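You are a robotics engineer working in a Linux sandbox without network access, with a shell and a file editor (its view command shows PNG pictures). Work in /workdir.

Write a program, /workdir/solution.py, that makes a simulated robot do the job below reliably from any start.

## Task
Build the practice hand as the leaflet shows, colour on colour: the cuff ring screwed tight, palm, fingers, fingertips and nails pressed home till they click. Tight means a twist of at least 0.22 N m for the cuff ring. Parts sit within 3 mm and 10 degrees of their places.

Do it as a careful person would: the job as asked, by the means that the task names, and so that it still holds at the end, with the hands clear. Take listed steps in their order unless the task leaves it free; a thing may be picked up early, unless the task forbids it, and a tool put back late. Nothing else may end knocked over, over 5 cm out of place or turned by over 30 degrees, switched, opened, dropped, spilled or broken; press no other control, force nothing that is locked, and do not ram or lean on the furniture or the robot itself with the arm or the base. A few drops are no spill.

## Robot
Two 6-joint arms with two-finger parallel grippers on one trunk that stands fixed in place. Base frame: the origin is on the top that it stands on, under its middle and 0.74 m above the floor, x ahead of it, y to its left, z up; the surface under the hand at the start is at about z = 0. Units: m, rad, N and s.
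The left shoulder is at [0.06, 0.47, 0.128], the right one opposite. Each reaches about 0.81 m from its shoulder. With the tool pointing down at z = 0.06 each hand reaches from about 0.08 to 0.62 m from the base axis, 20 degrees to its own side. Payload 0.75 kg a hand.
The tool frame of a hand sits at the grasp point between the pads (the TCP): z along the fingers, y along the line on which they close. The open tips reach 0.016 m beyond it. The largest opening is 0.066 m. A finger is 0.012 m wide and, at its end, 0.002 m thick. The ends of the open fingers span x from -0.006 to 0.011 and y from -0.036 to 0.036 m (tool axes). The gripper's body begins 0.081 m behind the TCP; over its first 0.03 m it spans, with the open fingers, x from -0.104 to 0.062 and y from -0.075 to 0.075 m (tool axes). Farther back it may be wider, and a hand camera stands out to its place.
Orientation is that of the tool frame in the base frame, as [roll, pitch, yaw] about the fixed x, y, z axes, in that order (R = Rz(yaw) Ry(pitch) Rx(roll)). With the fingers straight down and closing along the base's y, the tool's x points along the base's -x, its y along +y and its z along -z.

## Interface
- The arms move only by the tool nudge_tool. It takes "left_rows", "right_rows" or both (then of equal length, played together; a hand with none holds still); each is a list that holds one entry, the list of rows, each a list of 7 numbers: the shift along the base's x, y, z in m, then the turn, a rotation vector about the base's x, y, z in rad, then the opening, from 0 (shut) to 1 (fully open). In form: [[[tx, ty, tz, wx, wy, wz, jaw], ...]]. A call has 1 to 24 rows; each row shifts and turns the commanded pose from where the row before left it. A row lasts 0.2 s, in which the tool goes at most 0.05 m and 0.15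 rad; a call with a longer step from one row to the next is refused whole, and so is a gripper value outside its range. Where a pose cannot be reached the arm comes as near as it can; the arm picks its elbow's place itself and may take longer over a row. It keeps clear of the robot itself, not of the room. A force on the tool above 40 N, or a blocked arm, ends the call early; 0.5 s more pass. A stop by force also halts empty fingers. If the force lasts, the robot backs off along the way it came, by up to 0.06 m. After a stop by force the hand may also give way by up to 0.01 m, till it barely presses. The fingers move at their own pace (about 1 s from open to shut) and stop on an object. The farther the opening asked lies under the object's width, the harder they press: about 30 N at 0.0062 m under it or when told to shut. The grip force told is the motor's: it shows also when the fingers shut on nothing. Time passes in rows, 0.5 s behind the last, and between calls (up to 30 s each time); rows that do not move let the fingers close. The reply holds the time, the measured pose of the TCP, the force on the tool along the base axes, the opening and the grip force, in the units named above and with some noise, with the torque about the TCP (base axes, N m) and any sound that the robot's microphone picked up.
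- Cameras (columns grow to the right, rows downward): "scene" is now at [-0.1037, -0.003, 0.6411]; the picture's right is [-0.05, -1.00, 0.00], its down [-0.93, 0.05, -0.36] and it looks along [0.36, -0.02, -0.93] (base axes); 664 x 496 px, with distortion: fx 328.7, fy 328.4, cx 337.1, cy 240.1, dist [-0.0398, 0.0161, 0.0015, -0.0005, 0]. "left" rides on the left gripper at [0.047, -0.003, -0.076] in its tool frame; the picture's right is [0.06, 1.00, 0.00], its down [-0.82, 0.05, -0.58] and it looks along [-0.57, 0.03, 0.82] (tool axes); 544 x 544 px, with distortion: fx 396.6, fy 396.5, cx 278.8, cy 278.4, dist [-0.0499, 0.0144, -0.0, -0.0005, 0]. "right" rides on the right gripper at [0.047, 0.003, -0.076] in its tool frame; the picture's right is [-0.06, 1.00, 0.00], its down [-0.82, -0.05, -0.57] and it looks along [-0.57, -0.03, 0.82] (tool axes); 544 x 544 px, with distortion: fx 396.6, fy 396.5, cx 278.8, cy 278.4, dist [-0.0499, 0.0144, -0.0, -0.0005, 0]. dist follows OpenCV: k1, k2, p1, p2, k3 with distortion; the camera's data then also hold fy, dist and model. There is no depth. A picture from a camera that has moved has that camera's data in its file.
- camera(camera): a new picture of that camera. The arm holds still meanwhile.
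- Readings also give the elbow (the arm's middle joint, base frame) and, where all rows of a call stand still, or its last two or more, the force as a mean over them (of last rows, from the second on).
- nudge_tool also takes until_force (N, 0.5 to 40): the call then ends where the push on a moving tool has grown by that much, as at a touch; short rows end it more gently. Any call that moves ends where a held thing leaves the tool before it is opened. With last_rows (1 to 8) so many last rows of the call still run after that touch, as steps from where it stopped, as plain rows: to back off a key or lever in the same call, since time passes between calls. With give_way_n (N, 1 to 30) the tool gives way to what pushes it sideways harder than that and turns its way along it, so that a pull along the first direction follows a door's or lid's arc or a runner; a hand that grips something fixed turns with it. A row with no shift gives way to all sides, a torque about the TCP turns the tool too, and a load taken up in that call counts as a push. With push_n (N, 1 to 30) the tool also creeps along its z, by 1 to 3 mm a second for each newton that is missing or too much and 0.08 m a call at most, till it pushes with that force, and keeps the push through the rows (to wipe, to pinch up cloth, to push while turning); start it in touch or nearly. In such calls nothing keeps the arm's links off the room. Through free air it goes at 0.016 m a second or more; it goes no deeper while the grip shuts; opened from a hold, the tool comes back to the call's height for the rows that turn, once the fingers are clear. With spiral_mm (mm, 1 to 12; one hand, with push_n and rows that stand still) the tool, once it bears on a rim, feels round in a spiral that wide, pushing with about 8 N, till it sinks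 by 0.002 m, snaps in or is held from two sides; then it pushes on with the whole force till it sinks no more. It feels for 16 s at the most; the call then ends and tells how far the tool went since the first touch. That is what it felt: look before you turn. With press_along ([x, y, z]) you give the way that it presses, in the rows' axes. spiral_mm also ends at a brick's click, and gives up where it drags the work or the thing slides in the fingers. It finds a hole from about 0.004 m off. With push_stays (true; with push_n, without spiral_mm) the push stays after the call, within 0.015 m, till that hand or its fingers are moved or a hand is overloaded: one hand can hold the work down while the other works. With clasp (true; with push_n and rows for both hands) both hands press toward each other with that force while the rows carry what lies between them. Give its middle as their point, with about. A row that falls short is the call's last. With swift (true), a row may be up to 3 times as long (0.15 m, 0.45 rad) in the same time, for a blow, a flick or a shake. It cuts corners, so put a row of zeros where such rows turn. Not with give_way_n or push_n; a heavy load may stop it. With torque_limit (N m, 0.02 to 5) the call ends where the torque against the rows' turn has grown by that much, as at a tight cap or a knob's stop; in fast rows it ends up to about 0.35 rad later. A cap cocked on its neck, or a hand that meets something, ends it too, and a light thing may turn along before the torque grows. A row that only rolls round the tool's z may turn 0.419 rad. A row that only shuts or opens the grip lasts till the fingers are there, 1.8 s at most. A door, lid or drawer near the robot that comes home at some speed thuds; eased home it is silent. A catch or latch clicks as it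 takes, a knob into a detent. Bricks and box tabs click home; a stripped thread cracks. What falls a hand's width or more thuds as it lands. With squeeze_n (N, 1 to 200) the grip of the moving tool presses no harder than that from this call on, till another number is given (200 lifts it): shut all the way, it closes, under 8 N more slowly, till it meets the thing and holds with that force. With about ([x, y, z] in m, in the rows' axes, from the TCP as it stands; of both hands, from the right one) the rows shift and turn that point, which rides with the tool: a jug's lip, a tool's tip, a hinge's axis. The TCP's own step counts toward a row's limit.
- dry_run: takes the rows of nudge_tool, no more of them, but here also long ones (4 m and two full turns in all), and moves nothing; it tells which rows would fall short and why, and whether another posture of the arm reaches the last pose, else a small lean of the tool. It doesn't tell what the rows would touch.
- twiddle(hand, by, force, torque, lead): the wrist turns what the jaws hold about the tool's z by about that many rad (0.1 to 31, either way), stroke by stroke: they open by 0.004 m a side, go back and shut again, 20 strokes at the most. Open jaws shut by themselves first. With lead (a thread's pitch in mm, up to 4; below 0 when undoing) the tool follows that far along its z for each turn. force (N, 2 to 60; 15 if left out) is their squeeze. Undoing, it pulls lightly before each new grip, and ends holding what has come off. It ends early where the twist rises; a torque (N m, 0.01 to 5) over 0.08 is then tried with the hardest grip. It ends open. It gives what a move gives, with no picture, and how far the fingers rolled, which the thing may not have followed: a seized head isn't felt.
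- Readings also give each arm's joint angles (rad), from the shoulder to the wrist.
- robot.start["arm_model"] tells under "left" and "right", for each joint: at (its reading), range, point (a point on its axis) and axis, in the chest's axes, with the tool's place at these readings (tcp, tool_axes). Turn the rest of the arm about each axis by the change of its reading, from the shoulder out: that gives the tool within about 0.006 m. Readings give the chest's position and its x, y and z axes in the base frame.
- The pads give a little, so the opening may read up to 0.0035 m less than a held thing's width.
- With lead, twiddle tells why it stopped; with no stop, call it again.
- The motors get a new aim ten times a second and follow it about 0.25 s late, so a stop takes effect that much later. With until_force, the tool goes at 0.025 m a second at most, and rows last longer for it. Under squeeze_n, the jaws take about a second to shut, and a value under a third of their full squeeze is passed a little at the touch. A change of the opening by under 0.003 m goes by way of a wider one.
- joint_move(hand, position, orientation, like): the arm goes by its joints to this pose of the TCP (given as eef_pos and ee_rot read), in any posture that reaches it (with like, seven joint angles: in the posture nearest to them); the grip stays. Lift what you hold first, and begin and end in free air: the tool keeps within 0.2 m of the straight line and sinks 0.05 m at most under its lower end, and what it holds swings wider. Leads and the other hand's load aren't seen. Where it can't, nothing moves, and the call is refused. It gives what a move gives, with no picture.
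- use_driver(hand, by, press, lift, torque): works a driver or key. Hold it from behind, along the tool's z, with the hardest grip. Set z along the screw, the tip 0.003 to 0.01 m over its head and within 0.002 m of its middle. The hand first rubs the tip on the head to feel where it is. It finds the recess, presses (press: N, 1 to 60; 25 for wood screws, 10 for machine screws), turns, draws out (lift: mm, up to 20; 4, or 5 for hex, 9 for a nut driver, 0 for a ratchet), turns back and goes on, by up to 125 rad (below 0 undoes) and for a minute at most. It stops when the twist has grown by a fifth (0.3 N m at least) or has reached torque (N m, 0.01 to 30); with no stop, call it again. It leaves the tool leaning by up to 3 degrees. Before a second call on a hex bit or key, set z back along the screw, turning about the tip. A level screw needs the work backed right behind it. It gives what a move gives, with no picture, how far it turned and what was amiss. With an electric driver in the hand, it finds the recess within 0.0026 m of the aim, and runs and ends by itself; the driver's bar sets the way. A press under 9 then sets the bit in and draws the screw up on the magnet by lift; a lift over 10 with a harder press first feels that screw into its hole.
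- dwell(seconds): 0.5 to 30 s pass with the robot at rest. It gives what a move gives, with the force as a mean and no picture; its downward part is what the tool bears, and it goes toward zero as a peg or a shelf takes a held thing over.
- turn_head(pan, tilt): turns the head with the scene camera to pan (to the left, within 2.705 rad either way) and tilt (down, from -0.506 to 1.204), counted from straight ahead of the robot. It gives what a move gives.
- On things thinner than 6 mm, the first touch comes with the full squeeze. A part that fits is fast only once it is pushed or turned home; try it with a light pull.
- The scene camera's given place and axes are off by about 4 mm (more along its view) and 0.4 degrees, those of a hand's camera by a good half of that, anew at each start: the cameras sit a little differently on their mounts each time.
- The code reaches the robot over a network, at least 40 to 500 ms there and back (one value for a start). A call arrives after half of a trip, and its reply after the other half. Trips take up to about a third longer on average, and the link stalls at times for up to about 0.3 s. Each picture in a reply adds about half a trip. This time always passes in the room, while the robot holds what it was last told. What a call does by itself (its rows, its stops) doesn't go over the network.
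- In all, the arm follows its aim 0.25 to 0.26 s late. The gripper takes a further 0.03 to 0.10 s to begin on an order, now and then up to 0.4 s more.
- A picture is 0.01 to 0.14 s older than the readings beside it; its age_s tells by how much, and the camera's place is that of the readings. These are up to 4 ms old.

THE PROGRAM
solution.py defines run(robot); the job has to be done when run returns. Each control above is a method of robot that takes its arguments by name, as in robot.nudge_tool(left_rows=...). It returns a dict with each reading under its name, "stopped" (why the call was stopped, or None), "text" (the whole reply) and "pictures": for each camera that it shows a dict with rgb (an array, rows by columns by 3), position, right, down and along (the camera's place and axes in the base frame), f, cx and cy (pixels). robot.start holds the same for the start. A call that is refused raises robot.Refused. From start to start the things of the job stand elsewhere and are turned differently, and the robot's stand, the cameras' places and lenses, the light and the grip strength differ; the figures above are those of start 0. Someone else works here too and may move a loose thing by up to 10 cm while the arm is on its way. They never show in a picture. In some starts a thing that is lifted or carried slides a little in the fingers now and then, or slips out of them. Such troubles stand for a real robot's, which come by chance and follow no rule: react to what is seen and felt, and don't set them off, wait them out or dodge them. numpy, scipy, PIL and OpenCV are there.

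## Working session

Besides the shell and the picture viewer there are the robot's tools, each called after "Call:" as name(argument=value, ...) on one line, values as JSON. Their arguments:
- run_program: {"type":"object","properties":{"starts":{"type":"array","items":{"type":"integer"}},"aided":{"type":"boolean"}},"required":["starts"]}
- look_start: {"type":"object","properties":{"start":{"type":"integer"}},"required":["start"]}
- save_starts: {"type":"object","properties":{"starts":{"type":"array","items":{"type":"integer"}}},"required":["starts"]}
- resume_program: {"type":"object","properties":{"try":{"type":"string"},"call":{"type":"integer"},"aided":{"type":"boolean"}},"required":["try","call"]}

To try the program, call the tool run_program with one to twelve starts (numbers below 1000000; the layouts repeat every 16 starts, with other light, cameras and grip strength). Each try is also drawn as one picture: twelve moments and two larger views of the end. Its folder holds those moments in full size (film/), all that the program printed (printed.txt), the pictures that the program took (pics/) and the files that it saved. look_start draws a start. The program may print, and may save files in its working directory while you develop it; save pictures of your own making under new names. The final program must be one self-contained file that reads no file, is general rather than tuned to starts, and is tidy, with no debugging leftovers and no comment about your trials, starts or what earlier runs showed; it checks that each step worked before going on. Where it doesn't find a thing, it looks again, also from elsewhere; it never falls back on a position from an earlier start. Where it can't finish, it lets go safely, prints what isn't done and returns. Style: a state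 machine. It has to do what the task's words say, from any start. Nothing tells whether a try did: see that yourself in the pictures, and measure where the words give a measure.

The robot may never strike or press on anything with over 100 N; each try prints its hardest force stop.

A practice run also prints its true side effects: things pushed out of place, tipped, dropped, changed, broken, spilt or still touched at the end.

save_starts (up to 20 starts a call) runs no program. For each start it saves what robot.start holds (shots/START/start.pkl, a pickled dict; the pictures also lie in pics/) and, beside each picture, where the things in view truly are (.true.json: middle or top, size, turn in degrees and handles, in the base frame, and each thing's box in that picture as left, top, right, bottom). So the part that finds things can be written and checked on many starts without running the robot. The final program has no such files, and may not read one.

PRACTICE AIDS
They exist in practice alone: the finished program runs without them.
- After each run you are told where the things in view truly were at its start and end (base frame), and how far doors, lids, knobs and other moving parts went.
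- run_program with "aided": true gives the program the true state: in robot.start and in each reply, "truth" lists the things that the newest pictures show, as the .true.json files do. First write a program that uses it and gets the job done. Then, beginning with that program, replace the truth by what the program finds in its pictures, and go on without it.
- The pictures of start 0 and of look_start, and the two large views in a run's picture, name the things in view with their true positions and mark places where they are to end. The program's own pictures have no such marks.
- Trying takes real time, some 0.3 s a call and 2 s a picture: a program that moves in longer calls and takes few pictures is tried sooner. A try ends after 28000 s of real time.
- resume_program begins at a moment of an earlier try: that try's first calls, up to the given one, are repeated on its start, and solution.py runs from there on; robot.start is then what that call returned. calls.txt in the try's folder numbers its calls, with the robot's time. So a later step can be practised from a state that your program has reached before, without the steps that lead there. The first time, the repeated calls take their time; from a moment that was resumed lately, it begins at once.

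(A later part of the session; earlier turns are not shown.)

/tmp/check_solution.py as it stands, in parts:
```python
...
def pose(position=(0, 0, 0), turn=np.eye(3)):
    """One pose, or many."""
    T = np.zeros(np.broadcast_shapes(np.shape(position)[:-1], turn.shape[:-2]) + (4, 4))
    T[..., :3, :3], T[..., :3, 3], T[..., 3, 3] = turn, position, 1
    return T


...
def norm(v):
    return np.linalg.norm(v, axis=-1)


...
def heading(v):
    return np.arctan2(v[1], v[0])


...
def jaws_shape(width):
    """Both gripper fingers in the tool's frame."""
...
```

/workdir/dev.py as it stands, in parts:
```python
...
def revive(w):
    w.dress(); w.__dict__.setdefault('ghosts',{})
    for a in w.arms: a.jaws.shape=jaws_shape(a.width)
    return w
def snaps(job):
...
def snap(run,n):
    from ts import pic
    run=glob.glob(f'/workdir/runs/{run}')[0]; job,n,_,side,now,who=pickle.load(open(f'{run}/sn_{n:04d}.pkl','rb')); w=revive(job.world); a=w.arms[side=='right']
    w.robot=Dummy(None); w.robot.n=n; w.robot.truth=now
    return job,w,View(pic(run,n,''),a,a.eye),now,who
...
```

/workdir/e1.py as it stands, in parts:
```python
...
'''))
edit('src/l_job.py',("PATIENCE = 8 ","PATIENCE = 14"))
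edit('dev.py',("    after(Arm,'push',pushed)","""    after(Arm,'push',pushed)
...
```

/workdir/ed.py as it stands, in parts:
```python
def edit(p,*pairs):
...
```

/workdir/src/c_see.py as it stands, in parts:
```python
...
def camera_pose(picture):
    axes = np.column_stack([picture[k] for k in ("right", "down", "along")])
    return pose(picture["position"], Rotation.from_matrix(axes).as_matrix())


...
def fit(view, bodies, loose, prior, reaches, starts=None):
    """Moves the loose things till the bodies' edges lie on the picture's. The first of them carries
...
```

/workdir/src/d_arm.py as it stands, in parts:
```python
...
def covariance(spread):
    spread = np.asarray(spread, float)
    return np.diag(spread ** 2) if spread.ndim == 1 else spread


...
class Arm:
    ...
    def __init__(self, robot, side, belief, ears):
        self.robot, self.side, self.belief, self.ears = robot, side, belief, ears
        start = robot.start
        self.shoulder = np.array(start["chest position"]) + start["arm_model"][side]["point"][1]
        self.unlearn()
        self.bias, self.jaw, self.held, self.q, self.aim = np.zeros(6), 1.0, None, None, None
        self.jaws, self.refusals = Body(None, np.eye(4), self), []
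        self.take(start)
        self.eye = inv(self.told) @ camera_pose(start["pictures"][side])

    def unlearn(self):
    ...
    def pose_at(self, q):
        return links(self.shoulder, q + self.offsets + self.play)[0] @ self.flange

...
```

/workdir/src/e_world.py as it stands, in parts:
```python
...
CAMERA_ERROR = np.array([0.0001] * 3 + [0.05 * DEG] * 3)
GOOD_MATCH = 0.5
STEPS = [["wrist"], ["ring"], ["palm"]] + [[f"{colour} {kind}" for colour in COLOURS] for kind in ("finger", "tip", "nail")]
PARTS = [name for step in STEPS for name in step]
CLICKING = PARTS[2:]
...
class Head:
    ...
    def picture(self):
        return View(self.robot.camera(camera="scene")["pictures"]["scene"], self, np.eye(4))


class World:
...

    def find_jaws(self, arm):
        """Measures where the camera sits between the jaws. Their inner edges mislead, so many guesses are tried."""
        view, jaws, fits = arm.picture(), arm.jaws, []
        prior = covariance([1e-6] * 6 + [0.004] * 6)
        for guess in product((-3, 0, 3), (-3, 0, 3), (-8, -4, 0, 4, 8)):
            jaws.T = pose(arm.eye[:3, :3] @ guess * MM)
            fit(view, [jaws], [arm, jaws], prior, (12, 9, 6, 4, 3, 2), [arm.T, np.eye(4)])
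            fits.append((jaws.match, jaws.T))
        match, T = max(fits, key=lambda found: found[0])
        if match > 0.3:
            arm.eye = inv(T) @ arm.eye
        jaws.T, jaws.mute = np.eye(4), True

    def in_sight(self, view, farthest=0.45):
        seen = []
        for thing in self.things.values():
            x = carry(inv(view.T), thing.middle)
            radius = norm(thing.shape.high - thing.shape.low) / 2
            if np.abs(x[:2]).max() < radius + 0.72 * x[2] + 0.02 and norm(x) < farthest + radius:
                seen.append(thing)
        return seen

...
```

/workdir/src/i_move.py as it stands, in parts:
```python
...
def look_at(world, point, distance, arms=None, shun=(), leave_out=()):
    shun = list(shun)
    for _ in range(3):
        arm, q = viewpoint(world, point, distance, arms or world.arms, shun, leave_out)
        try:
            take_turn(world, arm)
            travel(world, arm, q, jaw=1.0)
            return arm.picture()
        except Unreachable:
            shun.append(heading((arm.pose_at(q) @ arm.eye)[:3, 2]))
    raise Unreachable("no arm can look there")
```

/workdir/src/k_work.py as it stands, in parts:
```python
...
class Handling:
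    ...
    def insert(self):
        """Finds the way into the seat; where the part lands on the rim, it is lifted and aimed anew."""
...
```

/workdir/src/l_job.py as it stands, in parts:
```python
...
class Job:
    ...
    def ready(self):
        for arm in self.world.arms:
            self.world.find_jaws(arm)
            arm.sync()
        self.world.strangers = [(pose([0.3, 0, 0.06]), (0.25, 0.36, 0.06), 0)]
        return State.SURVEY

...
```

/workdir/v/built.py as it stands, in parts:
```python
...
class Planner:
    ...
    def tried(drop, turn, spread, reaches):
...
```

View /workdir/v/m.png

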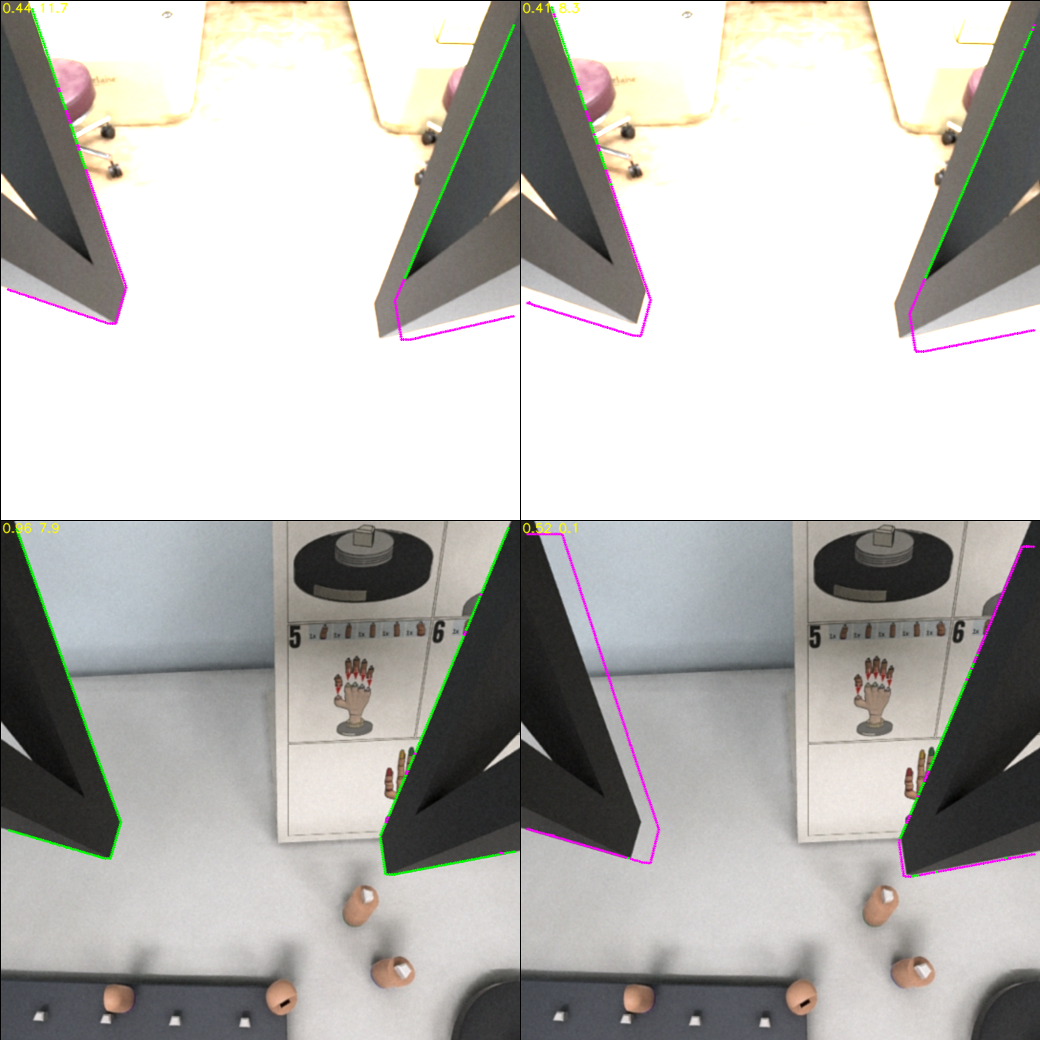

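```bash
cd /workdir && sed -n 1,94p src/c_see.py; grep -n "def run" -A48 src/j_survey.py
```

```text
# ---------------------------------------------------------------- pictures

# For each stuff: hue (degrees in the log-colour plane), its tolerance, least and most
# colourfulness, least and most brightness against the table.
LOOKS = np.array([
    (0, 999, -9, 9, -9, 9),          # any
    (-38, 19, 0.16, 1.15, 0.1, 9),   # skin
    (0, 999, -9, 0.2, 0.33, 9),      # white
    (0, 999, -9, 0.28, -9, 0.6),     # dark
    (0, 999, -9, 0.22, -9, 9),       # metal
    (0, 999, -9, 9, -9, 0.55),       # hole
    (3, 22, 0.36, 9, -9, 9),         # red
    (-78, 18, 0.46, 9, 0.1, 9),      # yellow
    (-150, 38, 0.2, 9, -9, 9),       # green
    (122, 38, 0.24, 9, -9, 9),       # blue
    (54, 28, 0.26, 9, -9, 9),        # purple
    (-76, 18, 0.3, 9, -9, 9),        # gold
    (0, 999, -9, 0.28, -9, 0.4),     # jaw
], np.float32)
GAMMA = 2.0
CRISP = 0.45            # an edge with less of its contrast within two pixels may be a shadow's
SHAPE_ERROR = np.array([0.00012] * 3 + [0.3 * DEG] * 3 + [1, 1])


def ramp(x, width):
    return np.clip(0.5 + x / width, 0, 1)


def camera_pose(picture):
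    axes = np.column_stack([picture[k] for k in ("right", "down", "along")])
    return pose(picture["position"], Rotation.from_matrix(axes).as_matrix())


class View:
    """One picture, white-balanced. Its camera has the pose eye on a carrier."""

    def __init__(self, picture, carrier, eye):
        self.carrier, self.eye = carrier, eye
        self.f = np.array([picture["f"], picture.get("fy", picture["f"])])
        self.centre = np.array([picture["cx"], picture["cy"]])
        self.dist = np.array(picture.get("dist", np.zeros(5)), float)
        rgb = np.asarray(picture["rgb"], np.float32)[..., :3]
        self.size = np.array(rgb.shape[1::-1])
        sample = rgb[::4, ::4].reshape(-1, 3) + 1
        pale = sample[(sample.max(1) < 1.22 * sample.min(1)) & (sample.max(1) < 252)]
        bright = pale[pale.sum(1) >= 0.8 * np.percentile(pale.sum(1), 92)] if len(pale) > 200 else sample
        self.white = np.median(bright, axis=0)
        self.rgb = cv2.GaussianBlur(rgb * (200 / self.white).astype(np.float32), (0, 0), 0.6)
        self.masks = {}

    @property
    def T(self):
        return self.carrier.T @ self.eye

    def pixels(self, points):
        """Where points in the camera's frame show."""
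        x, y = (points[:, :2] / np.maximum(points[:, 2:], 0.01)).T
        k1, k2, p1, p2 = self.dist[:4]
        r = np.minimum(x * x + y * y, 2.0)
        k = 1 + k1 * r + k2 * r * r
        return self.centre + self.f * np.c_[x * k + 2 * p1 * x * y + p2 * (r + 2 * x * x),
                                            y * k + 2 * p2 * x * y + p1 * (r + 2 * y * y)]

    def project(self, points):
        return self.pixels(carry(inv(self.T), np.atleast_2d(points)))

    def rays(self, pixels):
        K = np.array([[self.f[0], 0, self.centre[0]], [0, self.f[1], self.centre[1]], [0, 0, 1]])
        xy = cv2.undistortPoints(np.array(pixels, float).reshape(-1, 1, 2), K, self.dist)[:, 0]
        rays = np.c_[xy, np.ones(len(xy))] @ self.T[:3, :3].T
        return rays / norm(rays)[:, None]

    def on_plane(self, pixels, z):
        rays = self.rays(pixels)
        return self.T[:3, 3] + rays * ((z - self.T[2, 3]) / np.minimum(rays[:, 2:], -0.02))

    def mask(self, stuff):
        if stuff not in self.masks:
            if "traits" not in self.masks:
                self.masks["traits"] = traits(self.rgb)
            self.masks[stuff] = likeness(self.masks["traits"], LOOKS[stuff])
        return self.masks[stuff]


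def traits(rgb):
    logs = np.log(np.maximum(rgb, 0) + 8)
    a, b = logs[..., 0] - logs[..., 1], logs[..., 2] - logs[..., 1]
    return np.degrees(np.arctan2(b, a)), np.hypot(a, b), rgb.mean(-1) / 200


def likeness(seen, look):
    hue, strength, light = seen
    off = np.abs((hue - look[0] + 180) % 360 - 180)
    return (ramp(look[1] - off, 10) * ramp(strength - look[2], 0.12) * ramp(look[3] - strength, 0.15)
39:    def run(self, doubted=()):
40-        """Things may be moved meanwhile, so it goes on till a new overview shows nothing new."""
41-        if self.world.table is None:
42-            self.lay_out()
43-        for again in range(4):
44-            scene = self.overview()
45-            if self.check(scene, () if again else doubted) and not self.missing():
46-                break
47-            self.find_nails()
48-            self.follow_up(lambda: self.blobs(scene))
49-            if again == 1:
50-                self.search_hand()
51-            if again == 2:
52-                self.sweep()
53-        self.blobs(scene)
54-
55-    def lay_out(self):
56-        """Finds the boards, the leaflet and the base. Both arms then agree with the scene camera on the base."""
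57-        world = self.world
58-        seen = self.place_boards(self.overview(), ROUGHLY)
59-        found = self.find_base(seen)
60-        scene = self.overview()
61-        if not found or norm(self.slabs(scene)["base"][:3, 3] - seen[:3, 3]) > 0.007:
62-            world.forget(world["base"])
63-            for arm in world.arms:
64-                arm.unlearn()
65-            raise Trouble("the base is not where the scene camera showed it")
66-        world.head.T = shifted(world.head.T, world["base"].place[:3, 3] - seen[:3, 3])
67-        self.place_boards(scene, STANDING)
68-        slots = carry(world["nail board"].place, [slot_of(k)[:3, 3] for k in range(5)])
69-        self.follow_up(lambda: [blob for blob in self.blobs(scene) if blob.size > 0.04
70-                                or norm(slots - blob.point).min() > 0.03], ("nail",))
71-        self.align(scene)
72-        self.find_nails()
73-
74-    def place_boards(self, scene, spread):
75-        T, score = find_leaflet(scene)
76-        if score > 0.5:
77-            self.world.put("leaflet", T, spread)
78-        slabs = self.slabs(scene)
79-        for name in ("nail board", "finger board"):
80-            self.world.put(name, slabs[name], spread)
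81-        self.blobs(scene)
82-        return slabs["base"]
83-
84-    def slabs(self, scene):
85-        first, second, base = (T for T, _ in find_slabs(scene, self.world))
86-        return dict(zip(("nail board", "finger board", "base"), (*tell_boards(scene, (first, second)), base)))
87-
```

```bash
cd /workdir && python3 - <<'E'
from ed import edit
edit('src/c_see.py',
(("        pale = sample[","        self.rgb = cv2.GaussianBlur"),
"""        most = sample.max(1)
        light = np.percentile(most, 92)
        pale = sample[(most < 1.22 * sample.min(1)) & (most < 252) & (most > 0.45 * light)]
        if len(pale) > 200:
            self.white = np.median(pale[pale.sum(1) >= 0.8 * np.percentile(pale.sum(1), 92)], axis=0)
        else:
            self.white = np.full(3, light)
"""))
edit('src/e_world.py',
(("    def find_jaws(self, arm):","    def in_sight("),
'''    def find_jaws(self, arm, view):
        """Measures where the camera sits between the jaws, if the picture shows them clearly.
        Their inner edges mislead, so many guesses are tried."""
        jaws, fits, prior = arm.jaws, [], covariance([1e-6] * 6 + [0.004] * 6)
        jaws.mute = False
        for guess in product((-3, 0, 3), (-3, 0, 3), (-8, -4, 0, 4, 8)):
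            jaws.T = pose(arm.eye[:3, :3] @ guess * MM)
            fit(view, [jaws], [arm, jaws], prior, (12, 9, 6, 4, 3, 2), [arm.T, np.eye(4)])
            fits.append((jaws.match, jaws.T))
        match, T = max(fits, key=lambda found: found[0])
        if match > CLEAR_JAWS:
            view.eye = arm.eye = inv(T) @ arm.eye
            arm.eye_found = True
        jaws.T, jaws.mute = np.eye(4), True

'''),
("GOOD_MATCH = 0.5\n","GOOD_MATCH = 0.5\nCLEAR_JAWS = 0.68\n"))
edit('src/d_arm.py',("""        self.eye = inv(self.told) @ camera_pose(start["pictures"][side])
""","""        self.eye, self.eye_found = inv(self.told) @ camera_pose(start["pictures"][side]), False
"""))
edit('src/i_move.py',("""            return arm.picture()
        except Unreachable:
            shun.append(heading((arm.pose_at(q) @ arm.eye)[:3, 2]))
""","""        except Unreachable:
            shun.append(heading((arm.pose_at(q) @ arm.eye)[:3, 2]))
            continue
        view = arm.picture()
        if not arm.eye_found:
            world.find_jaws(arm, view)
        return view
"""))
edit('src/l_job.py',("self.world.find_jaws(arm)","self.world.find_jaws(arm, arm.picture())"))
edit('dev.py',("    for a in w.arms: a.jaws.shape=jaws_shape(a.width)\n","    for a in w.arms: a.jaws.shape=jaws_shape(a.width); a.__dict__.setdefault('eye_found',True)\n"))
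E
cat > t_jaw3.py <<'E'
import sys; sys.path.insert(0,'/workdir')
import dev; from dev import *
import glob,pickle
def best(view):
    arm=view.carrier; jaws=arm.jaws; fits=[]; jaws.mute=False
    prior = covariance([1e-6] * 6 + [0.004] * 6)
    for guess in product((-3, 0, 3), (-3, 0, 3), (-8, -4, 0, 4, 8)):
        jaws.T = pose(arm.eye[:3, :3] @ guess * MM)
        fit(view, [jaws], [arm, jaws], prior, (12, 9, 6, 4, 3, 2), [arm.T, np.eye(4)])
        fits.append((jaws.match, jaws.T))
    m,T=max(fits,key=lambda f:f[0]); wrong=max([f[0] for f in fits if norm((f[1]-T)[:3,3])>0.002]+[0])
    return m,wrong,inv(T)@arm.eye
D=sorted(sum([glob.glob(f'/workdir/runs/{r}') for r in sys.argv[2:]],[]))[int(sys.argv[1])::2]
for d in D:
    F=sorted(glob.glob(d+'/sn_*.pkl')); run=d.split('/')[-1]; s=run; E={}
    for f in F[:4]:
        job,w,view,now,who=snap(run,int(f[-8:-4])); a=view.carrier; m,wr,e=best(view)
        s+='  %s %.2f/%.2f'%(a.side[0],m,wr)
        if a.side in E: s+=' %s'%((e-E[a.side])[:3,3]*1e3).round(1)
        else: E[a.side]=e
    print(s,flush=True)
E
(timeout 560 python3 t_jaw3.py 0 '049*' '048*' '046*' '044*' '043*' > /tmp/j0.txt 2>&1 &  timeout 560 python3 t_jaw3.py 1 '049*' '048*' '046*' '044*' '043*' > /tmp/j1.txt 2>&1; wait); sort /tmp/j0.txt /tmp/j1.txt
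```

```text
043_start18  l 0.87/0.81  r 0.94/0.70  l 0.87/0.72 [-0.  -0.1 -0.2]  r 0.91/0.77 [-0.   0.1  0. ]
043_start20  l 0.97/0.73  r 0.97/0.75  l 0.97/0.72 [ 0.  -0.1  0.1]  r 0.95/0.62 [-0. -0.  0.]
043_start22  l 0.91/0.66  r 0.98/0.69  l 0.86/0.62 [ 0.  -0.1  0.1]  r 0.95/0.69 [ 0.1 -0.2  0.1]
043_start24  l 0.94/0.73  r 0.96/0.78  l 0.94/0.64 [ 0.  -0.1 -0. ]  r 0.95/0.63 [0.  0.2 0. ]
043_start26  l 0.96/0.78  r 0.96/0.80  l 0.97/0.77 [ 0.  -0.   0.1]  r 0.89/0.74 [ 0.  -0.   0.2]
043_start28  l 0.91/0.72  r 0.98/0.69  l 0.86/0.60 [ 0.2 -0.1  0.2]  r 0.92/0.70 [-0.   0.1  0. ]
043_start31  l 0.96/0.72  r 0.89/0.75  l 0.95/0.68 [ 0.  -0.1  0.1]  r 0.96/0.72 [ 0.1 -0.1 -0. ]
043_start33  l 0.95/0.72  r 0.95/0.72  l 0.94/0.77 [ 0.1 -0.1  0.1]  r 0.97/0.71 [ 0. -0.  0.]
043_start35  l 0.93/0.68  r 0.94/0.70  l 0.92/0.75 [ 0.1 -0.1  0.1]  r 0.94/0.74 [ 0.  0. -0.]
043_start46  l 0.90/0.75  r 0.95/0.77  l 0.90/0.76 [ 0.1 -0.   0. ]  r 0.93/0.71 [0.1 0.  0.1]
044_start33  l 0.95/0.72  r 0.95/0.72  l 0.94/0.77 [ 0.1 -0.1  0.1]  r 0.97/0.71 [ 0. -0.  0.]
044_start46  l 0.90/0.75  r 0.95/0.78  l 0.91/0.76 [ 0.1 -0.  -0. ]  r 0.94/0.71 [ 0.1 -0.   0.1]
046_start1009  l 0.93/0.65  r 0.98/0.69  l 0.93/0.68 [ 0.  -0.1  0. ]  r 0.98/0.75 [0.  0.1 0.1]
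046_start1010  l 0.95/0.74  r 0.95/0.76  l 0.93/0.69 [ 0. -0.  0.]  r 0.93/0.77 [0.  0.1 0. ]
046_start1011  l 0.95/0.67  r 0.98/0.75  l 0.95/0.72 [-0.  -0.1 -0.1]  r 0.94/0.72 [0.  0.1 0.1]
046_start1012  l 0.97/0.68  r 0.93/0.73  l 0.97/0.69 [ 0.  -0.1  0. ]  r 0.95/0.73 [0.  0.1 0. ]
046_start1017  l 0.97/0.67  r 0.96/0.77  l 0.95/0.68 [ 0.1 -0.   0.1]  r 0.97/0.76 [ 0.   0.1 -0. ]
046_start1018  l 0.96/0.71  r 0.98/0.73  l 0.96/0.75 [-0.1  0.  -0. ]  r 0.97/0.76 [0.  0.1 0.1]
046_start1019  l 0.91/0.65  r 0.95/0.77  l 0.88/0.77 [ 0.1 -0.1  0. ]  r 0.88/0.74 [0.  0.  0.2]
046_start1020  l 0.91/0.68  r 0.98/0.76  l 0.91/0.66 [ 0.1 -0.1  0.1]  r 0.90/0.68 [-0.1 -0.  -0. ]
046_start1021  l 0.90/0.70  r 0.98/0.76  l 0.95/0.73 [ 0.  -0.1 -0. ]  r 0.96/0.68 [0.1 0.  0.1]
046_start1022  l 0.95/0.76  r 0.92/0.67  l 0.95/0.76 [0.1 0.  0. ]  r 0.96/0.65 [ 0.   0.1 -0. ]
048_start1024  l 0.87/0.62  r 0.98/0.75  l 0.74/0.60 [ 0.  -0.1 -0. ]  r 0.93/0.74 [-0.  0.  0.]
048_start1025  l 0.97/0.70  r 0.98/0.77  l 0.96/0.73 [ 0.1 -0.1  0. ]  r 0.98/0.69 [0.  0.1 0. ]
048_start1026  l 0.94/0.75  r 0.98/0.78  l 0.93/0.61 [ 0.  -0.1  0.1]  r 0.95/0.76 [ 0.1 -0.   0.1]
048_start1027  l 0.97/0.70  r 0.99/0.77  l 0.97/0.71 [ 0.  -0.1 -0. ]  r 0.93/0.72 [ 0.   0.1 -0. ]
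048_start1030  l 0.90/0.65  r 0.98/0.77  l 0.85/0.63 [ 0. -0. -0.]  r 0.95/0.73 [-0.  0. -0.]
048_start1031  l 0.96/0.72  r 0.98/0.76  l 0.90/0.70 [-0.1 -0.2 -0. ]  r 0.90/0.77 [ 0. -0. -0.]
048_start1034  l 0.94/0.76  r 0.98/0.70  l 0.95/0.76 [ 0. -0.  0.]  r 0.95/0.72 [ 0.1 -0.   0. ]
048_start1037  l 0.97/0.64  r 0.99/0.78  l 0.95/0.72 [ 0.1 -0.1  0.1]  r 0.97/0.72 [0.1 0.1 0.1]
048_start1038  l 0.96/0.52  r 0.90/0.68  l 0.98/0.73 [ 0.  -0.1  0.1]  r 0.92/0.73 [-0.   0.1  0.1]
048_start1039  l 0.91/0.70  r 0.87/0.71  l 0.86/0.63 [ 0.1 -0.2  0.1]  r 0.95/0.70 [0.1 0.1 0. ]
049_start1041  l 0.98/0.73  r 0.98/0.75  l 0.98/0.74 [ 0.1 -0.1  0.1]  r 0.98/0.70 [0. 0. 0.]
049_start1042  l 0.93/0.67  r 0.95/0.66  l 0.92/0.70 [ 0.1 -0.1  0.1]  r 0.93/0.75 [0.1 0.  0.1]
049_start1044  l 0.93/0.65  r 0.98/0.77  l 0.97/0.72 [ 0.  -0.1  0.1]  r 0.96/0.75 [ 0.  -0.   0.1]
049_start1045  l 0.95/0.62  r 0.96/0.77  l 0.90/0.65 [ 0. -0.  0.]  r 0.89/0.76 [ 0.1  0.  -0.1]
049_start1048  l 0.93/0.70  r 0.97/0.69  l 0.96/0.68 [-0.  -0.1  0.1]  r 0.95/0.69 [-0.   0.  -0.1]
049_start1049  l 0.90/0.61  r 0.96/0.70  l 0.95/0.73 [ 0.  -0.1 -0. ]  r 0.96/0.74 [ 0.1  0.  -0. ]
049_start1050  l 0.92/0.68  r 0.98/0.77  l 0.94/0.76 [0.  0.  0.1]  r 0.89/0.70 [0.  0.1 0. ]
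049_start1051  l 0.95/0.65  r 0.97/0.67  l 0.95/0.71 [ 0.  -0.1 -0.1]  r 0.90/0.75 [ 0.1 -0.   0.1]
049_start1052  l 0.89/0.68  r 0.93/0.75  l 0.91/0.65 [ 0.  -0.2  0.3]  r 0.90/0.59 [0.1 0.  0.3]
049_start1053  l 0.88/0.75  r 0.98/0.68  l 0.89/0.72 [ 0.  -0.1 -0. ]  r 0.96/0.67 [0.  0.1 0. ]
```

```bash
cd /workdir && grep -n "CLEAR_JAWS" -r src && ls
```

```text
src/e_world.py:10:CLEAR_JAWS = 0.68
src/e_world.py:154:        if match > CLEAR_JAWS:
__pycache__
an.py
ba.pkl
ba2.py
build.py
dbg_route.py
dev.py
dim.json
dim0.py
e1.py
ed.py
ex_board.py
ex_drop.py
ex_edge.py
ex_foot.py
ex_nail.py
ex_pop.py
ex_probe.py
ex_rake.py
head.txt
leaflets.pkl
lg.py
lib0.py
lv.py
mont.py
old
ov.py
pics
pm.py
rec.py
runs
shots
size_head.txt
solution.py
src
st.py
start0
stub.py
t.py
t2.py
t3.sh
t_dep.py
t_jaw.py
t_jaw2.py
t_jaw3.py
t_nail.py
t_piv.py
t_piv2.py
t_piv3.py
t_route.py
ta.py
th.py
tp.py
tpalm.py
ts.py
tt.py
v
z1.py
z2.py
```

```bash
cd /workdir && grep -n "def find_jaws" -A60 src/e_world.py
```

```text
144:    def find_jaws(self, arm, view):
145-        """Measures where the camera sits between the jaws, if the picture shows them clearly.
146-        Their inner edges mislead, so many guesses are tried."""
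147-        jaws, fits, prior = arm.jaws, [], covariance([1e-6] * 6 + [0.004] * 6)
148-        jaws.mute = False
149-        for guess in product((-3, 0, 3), (-3, 0, 3), (-8, -4, 0, 4, 8)):
150-            jaws.T = pose(arm.eye[:3, :3] @ guess * MM)
151-            fit(view, [jaws], [arm, jaws], prior, (12, 9, 6, 4, 3, 2), [arm.T, np.eye(4)])
152-            fits.append((jaws.match, jaws.T))
153-        match, T = max(fits, key=lambda found: found[0])
154-        if match > CLEAR_JAWS:
155-            view.eye = arm.eye = inv(T) @ arm.eye
156-            arm.eye_found = True
157-        jaws.T, jaws.mute = np.eye(4), True
158-
159-    def in_sight(self, view, farthest=0.45):
160-        seen = []
161-        for thing in self.things.values():
162-            x = carry(inv(view.T), thing.middle)
163-            radius = norm(thing.shape.high - thing.shape.low) / 2
164-            if np.abs(x[:2]).max() < radius + 0.72 * x[2] + 0.02 and norm(x) < farthest + radius:
165-                seen.append(thing)
166-        return seen
167-
168-    def backdrop(self, view, leave_out=()):
169-        """What the view shows, as bodies that only hide others."""
170-        bodies = [thing for thing in self.in_sight(view) if thing not in leave_out] + [view.carrier.jaws]
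171-        for body in bodies:
172-            body.mute = True
173-        return bodies
174-
175-    def look(self, view, subjects=(), alone=False):
176-        """Learns from a hand's picture, or alone from the subjects and what is joined to them.
177-        False, with nothing learnt, if a subject does not show as it should."""
178-        arm, bodies, roots = view.carrier, self.backdrop(view), [subject.chain()[-1] for subject in subjects]
179-        things = [thing for thing in bodies[:-1] if not alone or thing.chain()[-1] in roots]
180-        if any(subject not in things for subject in subjects):
181-            return False
182-        loose = list(dict.fromkeys([arm] + [link for thing in things for link in thing.chain()]))
183-        G = self.belief.map(loose)
184-        prior = G @ self.belief.P @ G.T + covariance(np.r_[CAMERA_ERROR, np.full(len(G) - 6, 1e-5)])
185-        starts = [thing.T for thing in loose]
186-        for subject in subjects:
187-            subject.mute = False
188-        left = line_up(view, bodies, loose, prior, subjects)
189-        reach = min(2.5 * max((blur(view, loose, left, subject) for subject in subjects), default=0), 24)
190-        if reach > 9:
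191-            _, left = fit(view, bodies, loose, prior, (reach, 0.7 * reach, 0.5 * reach), starts)
192-        for thing in things:
193-            in_other_hand = isinstance(thing.chain()[-1], Arm) and thing.chain()[-1] is not arm
194-            thing.mute = thing not in subjects and (
195-                thing.kind == "leaflet" or in_other_hand or blur(view, loose, left, thing) > 7)
196-        fit(view, bodies, loose, prior, (8, 5, 3), starts)
197-        for thing in things:
198-            thing.mute = thing not in subjects and thing.match < GOOD_MATCH
199-        step, posterior = fit(view, bodies, loose, prior, (2.5, 2), starts)
200-        shows = [subject.shows(view, bodies) for subject in subjects]
201-        for thing, T in zip(loose, starts):
202-            thing.T = T
203-        if not all(shows):
204-            return False
```

```bash
cd /workdir && sed -i 's/^CLEAR_JAWS = 0.68/CLEAR_JAWS = 0.82/' src/e_world.py && python3 build.py /tmp/check_solution.py && grep -n "def tighten" -B2 -A75 src/k_work.py && grep -n -i "def screw" -A50 src/l_job.py
```

```text
undefined set()
unused {None, 'choose', 'recover', '__getitem__', 'turn_base', 'finish', 'inspect', 'survey', 'ready', 'shift_board'}
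set only set()
attrs? set()
3360 lines; long: 0
453-        return turned, twist > TIGHT
454-
455:    def tighten(self, end):
456-        """Creeps on, bearing down harder if the twist stays low. Gives the twist that has lasted."""
457-        arm, twists = self.arm, [0.0]
458-        for step in range(12):
459-            if step in (0, 7):
460-                arm.relax(HOLD_DOWN * (1 + (step > 0)))
461-            arm.roll(2.5 * DEG)
462-            twists.append(arm.torque[2] - np.median(self.twists))
463-            if step > 1 and min(twists[-2:]) > TIGHT or step > 3 and max(twists[-3:]) < 0.3 * TIGHT or arm.q[5] > end:
464-                break
465-        arm.relax(PUSH)
466-        return min(twists[-2:]) if step < 11 else 1.4 * np.median(twists[-5:])
467-
468-    def find_wrist(self):
469-        """A hard twist may have taken the base along; the wrist shows how far."""
470-        world, view, base, wrist = self.world, self.arm.picture(), self.world["base"], self.world["wrist"]
471-        world.belief.loosen(base, STANDING / 2)
472-        if not world.look(view, [world["ring"]]):
473-            raise Lost(base)
474-        turned = respin(world, view, wrist, np.arange(0, -160, -20) * DEG)
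475-        if turned is not None:
476-            world.put("base", base.T @ pose(turn=rot_z(heading((inv(wrist.place) @ turned)[:3, 0]))), STANDING / 2)
477-        world.look(view, [wrist])
99:    def screw(self):
100-        world, self.task = self.world, "the ring"
101-        turned, tight = self.turning.screw(2 * np.pi)
102-        self.screwed += turned
103-        if tight and self.screwed < 1.2 * np.pi:
104-            self.screwed += self.turning.screw(-self.screwed - 0.5)[0]
105-            raise Trouble("it went on askew")
106-        if not tight and self.screwed > 10 * np.pi:
107-            self.screwed = 0.0
108-            raise Lost(world["ring"])
109-        rest = 0 if tight else max(RING_REST - PITCH * self.screwed / (2 * np.pi), 0)
110-        world.put("ring", shifted(seat_of("ring")[1], rest * UP), UNSCREWED, world["base"])
111-        if tight:
112-            self.tight = True
113-            world.put("wrist", seat_of("wrist")[1], SEATED * (2, 2, 1, 1, 1, 4), world["base"])
114-            self.turning.find_wrist()
115-        return State.CHOOSE
116-
117-    def shift_board(self):
118-        self.task, self.board_tries = "the nail board", self.board_tries - 1
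119-        move = self.planner.board_shift()
120-        if move.cost > 12:
121-            self.board_tries = 0
122-            return State.CHOOSE
123-        self.handling = Handling(self.world, self.world["nail board"], move)
124-        if self.handling.approach():
125-            self.handling.draw_board()
126-            self.board_tries = 0
127-        return State.CHOOSE
128-
129-    def approach(self):
130-        if self.handling.approach():
131-            return State.GRASP if self.handling.move.hold.width else State.RAKE
132-        self.setbacks[self.task] += 0.5
133-        return State.CHOOSE if self.setbacks[self.task] < PATIENCE else State.FINISH
134-
135-    def rake(self):
136-        self.handling.rake()
137-        self.setbacks[self.task] += 1
138-        return State.SURVEY
139-
140-    def grasp(self):
141-        self.handling.grasp()
142-        return self.onward() if self.handling.lift() else self.plan_anew(direct=True)
143-
144-    def onward(self):
145-        return State.HAND_OVER if isinstance(self.handling.move.on, Arm) else State.CARRY
146-
147-    def plan_anew(self, direct):
148-        handling = self.handling
149-        move = self.planner.move(handling.thing, self.planner.holding(handling.thing), direct)
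```

```bash
cd /workdir && ls runs | tail -12 && python3 lg.py 049_start1042 | head -80
```

```text
048_start1038
048_start1039
049_start1041
049_start1042
049_start1044
049_start1045
049_start1048
049_start1049
049_start1050
049_start1051
049_start1052
049_start1053
#0 READY finding the parts
  RESPIN 50 yellow tip [   0.25   -0.19    0.18   -0.15    0.55 -173.9 ]
#112 TURN_BASE finding the parts
the base: the base is not where it was
#122 RECOVER the base
#151 TURN_BASE the base
the base: the base is not where it was
#162 RECOVER the base
#187 TURN_BASE the base
the base: the base is not where it was
#197 RECOVER the base
  look 216 l FAIL |nail board m0.33 n238
  look 222 l FAIL |ring m0.06 n306
#224 TURN_BASE the base
the base: the base is not where it was
#235 RECOVER the base
#261 TURN_BASE the base
the base: the base is not where it was
#271 RECOVER the base
  look 297 l FAIL |ring m0.16 n329
#299 TURN_BASE the base
the base: the base is not where it was
#310 RECOVER the base
#335 APPROACH the wrist l 0.3 L12 b0
    lift True in hand [0.5,2.8,-1.3,-0.2,0.3,-0.1] w34.2
    lower 363 off [-0.6,-2.5,12.3,-0.6,0.2,-0.2] F [0,1,12] w34
    draw_out 365 off [-0.9,-0.8,18.1,-0.5,0.2,-0.1] F [1,0,-5] w34
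    lower 372 off [1,-3,13.2,-0.9,-0.1,0.2] F [0,-2,11] w32.5
    draw_out 374 off [0.9,-2.4,17.5,-0.8,-0.1,0.5] F [0,0,-4] w32.5
  SLID 376 wrist [4.9,0,-0.9,-0.1,3.9,-0.5]
    lower 381 off [0.3,0.4,0.5,-0.2,-0.1,-0.1] F [-1,0,7] w32.5
    let_go TRUE wrist [0,0,0,0] tilt 0
#387 APPROACH the ring l 5.8 L0 b330
    lift True in hand [-0.4,2.7,4.6,0,0.3,0.2] w55.9
    lower 421 off [-1.9,-2,10.6,-0.3,0.4,-0.1] F [-1,0,13] w55.9
    draw_out 432 off [-2.1,-3.2,60.3,0.1,0.1,0] F [1,0,-4] w56.1
    lower 450 off [-0.3,-0.4,4.4,0,0.3,0.3] F [2,2,9] w55.9
    let_go TRUE ring [0,0,4,-77] tilt 0
#456 SCREW the ring
   [466 nudge_tool] stopped in row 3 (left hand): the torque grew by the amount asked; RESET
the ring: it went on askew
#504 RECOVER the ring
#532 SCREW the ring
   [543 nudge_tool] stopped in row 11 (left hand): the torque grew by the amount asked; RESET
#562 SCREW the ring
   [575 nudge_tool] stopped in row 5 (left hand): the torque grew by the amount asked; RESET
#594 SCREW the ring
   [607 nudge_tool] stopped in row 4 (left hand): the torque grew by the amount asked; RESET
#626 SCREW the ring
   [637 nudge_tool] stopped in row 3 (left hand): the torque grew by the amount asked; RESET
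the ring: it went on askew
#674 RECOVER the ring
#699 SCREW the ring
   [709 nudge_tool] stopped in row 5 (left hand): the torque grew by the amount asked; RESET
#727 SCREW the ring
   [742 nudge_tool] stopped in row 3 (left hand): the torque grew by the amount asked; RESET
#759 APPROACH the palm l 0 L0 b180
  SLID 772 palm [-0.3,2.1,0.2,0.3,0.2,0.3]
    lift True in hand [-0.1,2.2,-0.9,0.4,0.3,0.5] w24.6
  look 774 l FAIL |palm m0.75 n700
  look 774 l FAIL |palm m0.75 n699
  look 776 l FAIL |palm m0.76 n700
  look 776 l FAIL |palm m0.75 n699
    lower 786 off [-0.3,0.3,0.6,0,0,0] F [0,0,8] w24.6
    let_go TRUE palm [0,2,0,0] tilt 0
#791 APPROACH the purple finger r 1.3 L24 b0
    lift True in hand [-0.2,0.1,-0.1,-0.2,0,-0.2] w14.9
    lower 816 off [-0.7,0,0.8,0.2,0.1,-0.1] F [1,11,3] w14.9
    let_go no truth
#821 APPROACH the green finger l 1.4 L24 b200
    lift True in hand [-1,3,-1.5,-0.6,0.1,-1] w17.8
    lower 846 off [0.4,-0.5,0.3,-0.2,0.2,0] F [0,-2,7] w17.8
    let_go TRUE green finger [0,0,0,1] tilt 0
#851 APPROACH the blue finger l 0.9 L12 b180
    lift True in hand [0.2,2.7,0.3,0.2,0.2,-1.3] w16.4
    lower 873 off [0.4,0,0.6,0.1,-0.1,0] F [2,-7,4] w16.4
    let_go TRUE blue finger [0,1,0,0] tilt 0
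#879 APPROACH the yellow finger r 1.6 L24 b10
    lift True in hand [-0.2,0.3,-0.1,-0.9,0,0.6] w16.8
  SLID 895 yellow finger [2,0,2.5,0,0.5,-0.1]
```

```bash
cd /workdir && sed -n 395,454p src/k_work.py && sed -n 1,98p src/l_job.py
```

```text
            return over_axis(arm, base.place[:3, 3] * (1, 1, 0) + (ROLL_HEIGHT[name] + height) * UP, first)

        take_turn(world, arm)
        travel(world, arm, arm.joints_at(tool_at(0.055)), 1.0)
        for height, spread in ((0.03, STANDING), (0.012, STANDING / 5)):
            find_again(world, arm, [base], spread)
            arm.go(tool_at(height))
        arm.go(tool_at(0.004), pace=0.3)
        if not arm.settle(tool_at(0), PADS, 0.0008, 4):
            raise Lost(world[name])
        arm.grip(0)
        if abs(arm.width - 2 * MM * (DIM["base"][2] if name == "base" else DIM["ring"][0])) > 0.004:
            raise Lost(world[name])
        return angle

    def release(self):
        arm = self.arm
        arm.relax()
        arm.grip(OPENING)
        arm.go(shifted(arm.T, 0.015 * UP), pace=0.4)
        arm.go(shifted(arm.T, 0.04 * UP))

    def move_base(self, goal):
        """One stroke toward the goal, with the base gripped by its boss."""
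        world, base = self.world, self.world["base"]
        turn = gap(base.place, goal)[5]
        angle = self.take_hold("base", turn + WIND_UP * np.sign(turn))
        arm, grip = self.arm, inv(self.arm.T) @ base.place
        arm.relax(-1.5 * PUSH)
        arm.roll(angle, pace=0.5)
        for _ in range(16):
            step = (goal - arm.T @ grip)[:3, 3] * (1, 1, 0)
            if norm(step) < 0.012:
                break
            arm.push(arm.T[:3, 3], 2 * step / norm(step))
        turn = rot_z(WIND_UP * np.sign(angle) - angle) @ base.place[:3, :3]
        world.put("base", pose((arm.T @ grip)[:3, 3] * (1, 1, 0), turn), STANDING * (0.5, 0.5, 1, 1, 1, 3))
        self.release()
        if not recheck(world, arm.picture(), base, STANDING)[0]:
            raise Lost(base)

    def screw(self, angle):
        """One stroke on the ring. Gives how far it has turned, and whether it is tight."""
        angle = self.take_hold("ring", angle)
        arm, start, twist = self.arm, self.arm.q[5], 0.0
        if angle < 0:
            arm.roll(angle, PITCH * angle / (2 * np.pi), pace=0.5)
        arm.push(arm.T[:3, 3], -PUSH * UP)
        for _ in range(15):
            more = min(start + angle - arm.q[5], 0.8)
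            if twist > 0.3 * TIGHT or more < 0.1:
                break
            if arm.roll(more, PITCH * more / (2 * np.pi), pace=0.5, torque_limit=0.15):
                self.twists.append(arm.torque[2])
            else:
                twist = self.tighten(start + angle)
        turned = arm.q[5] - start
        self.release()
        return turned, twist > TIGHT

# ---------------------------------------------------------------- the state machine

State = Enum("State", "READY SURVEY CHOOSE TURN_BASE SCREW SHIFT_BOARD APPROACH RAKE GRASP HAND_OVER CARRY "
                      "PUT PRESS LET_GO RECOVER INSPECT FINISH END")
PATIENCE = 14           # setbacks that one step may have
HOPELESS = 90           # the cost from which a move leads nowhere


class Job:
    """Each state is a method that gives the next state. Trouble in any of them leads to RECOVER."""

    def __init__(self, robot):
        self.world = World(robot)
        self.surveyor, self.planner = Survey(self.world), Planner(self.world)
        self.turning, self.handling = Turning(self.world, self.planner), None
        self.task, self.setbacks, self.doubted = "finding the parts", Counter(), []
        self.base_goal, self.strokes, self.screwed, self.tight = None, 0, 0.0, False
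        self.suspects, self.owed, self.inspections, self.board_tries = [], 0, 2, 3

    def run(self):
        state = State.READY
        while state is not State.END:
            try:
                state = getattr(self, state.name.lower())()
            except (Trouble, self.world.robot.Refused) as trouble:
                state = self.set_back(trouble, state)

    def set_back(self, trouble, state):
        print(f"{self.task}: {trouble}")
        self.setbacks[self.task] += 1
        if isinstance(trouble, Lost):
            self.doubted.append(trouble.thing)
        if self.handling:
            self.planner.failures.append((self.handling.thing.name, self.handling.move))
        if self.setbacks[self.task] > PATIENCE + 3:
            return State.END if state is State.FINISH else State.FINISH
        return State.RECOVER

    def ready(self):
        for arm in self.world.arms:
            self.world.find_jaws(arm, arm.picture())
            arm.sync()
        self.world.strangers = [(pose([0.3, 0, 0.06]), (0.25, 0.36, 0.06), 0)]
        return State.SURVEY

    def survey(self):
        self.surveyor.run(self.doubted)
        self.doubted = []
        return State.CHOOSE

    def choose(self):
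        world, planner, self.handling = self.world, self.planner, None
        if not world.is_seated("ring"):
            self.screwed, self.tight = 0.0, False
        elif not self.tight:
            return State.SCREW
        self.suspects = list(filter(world.is_seated, self.suspects))
        if world.clicks_owed > self.owed and self.suspects:
            return State.PRESS
        self.owed = max(world.clicks_owed, 0)
        names = next(filter(None, ([name for name in step if not world.is_seated(name)] for step in STEPS)), None)
        if names is None:
            return State.INSPECT if self.owed and self.inspections else State.FINISH
        if names == ["wrist"] and self.base_is_amiss():
            return State.TURN_BASE
        if names == STEPS[-1] and self.board_tries:
            return State.SHIFT_BOARD
        found = [name for name in names if name in world.things]
        if not found:
            self.task = f"finding the {names[0]}"
            self.setbacks[self.task] += 3
            return State.SURVEY if self.setbacks[self.task] < PATIENCE else State.FINISH
        options, base = [], world["base"].place
        for name in planner.order(names, base, {name: planner.fetching(name, base) for name in names})[1]:
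            if name in found and all(move.cost > 12 for _, move in options):
                options.append((name, planner.move(world[name], planner.taking(world[name]))))
        name, move = min(options, key=lambda option: option[1].cost)
        self.task = f"the {name}"
        if move.cost > HOPELESS:
            self.doubted.append(world[name])
            self.setbacks[self.task] += 2
            raise Unreachable("no hand can bring it to its place")
        self.handling, self.suspects = Handling(world, world[name], move), 2 * with_bearers(name)
        return State.APPROACH

    def base_is_amiss(self):
        """Whether the base should first be turned so that the hands reach all its places well."""
        world = self.world
        if self.base_goal is None or norm((self.base_goal - world["base"].place)[:3, 3]) > 0.05:
            self.base_goal = self.planner.place_for_base()
        step = gap(self.base_goal, world["base"].place)
        return self.strokes < 6 and (abs(step[5]) > 8 * DEG or norm(step[:3]) > 0.02)

    def turn_base(self):
        self.task, self.strokes = "the base", self.strokes + 1
        self.turning.move_base(self.base_goal)
        return State.CHOOSE
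```

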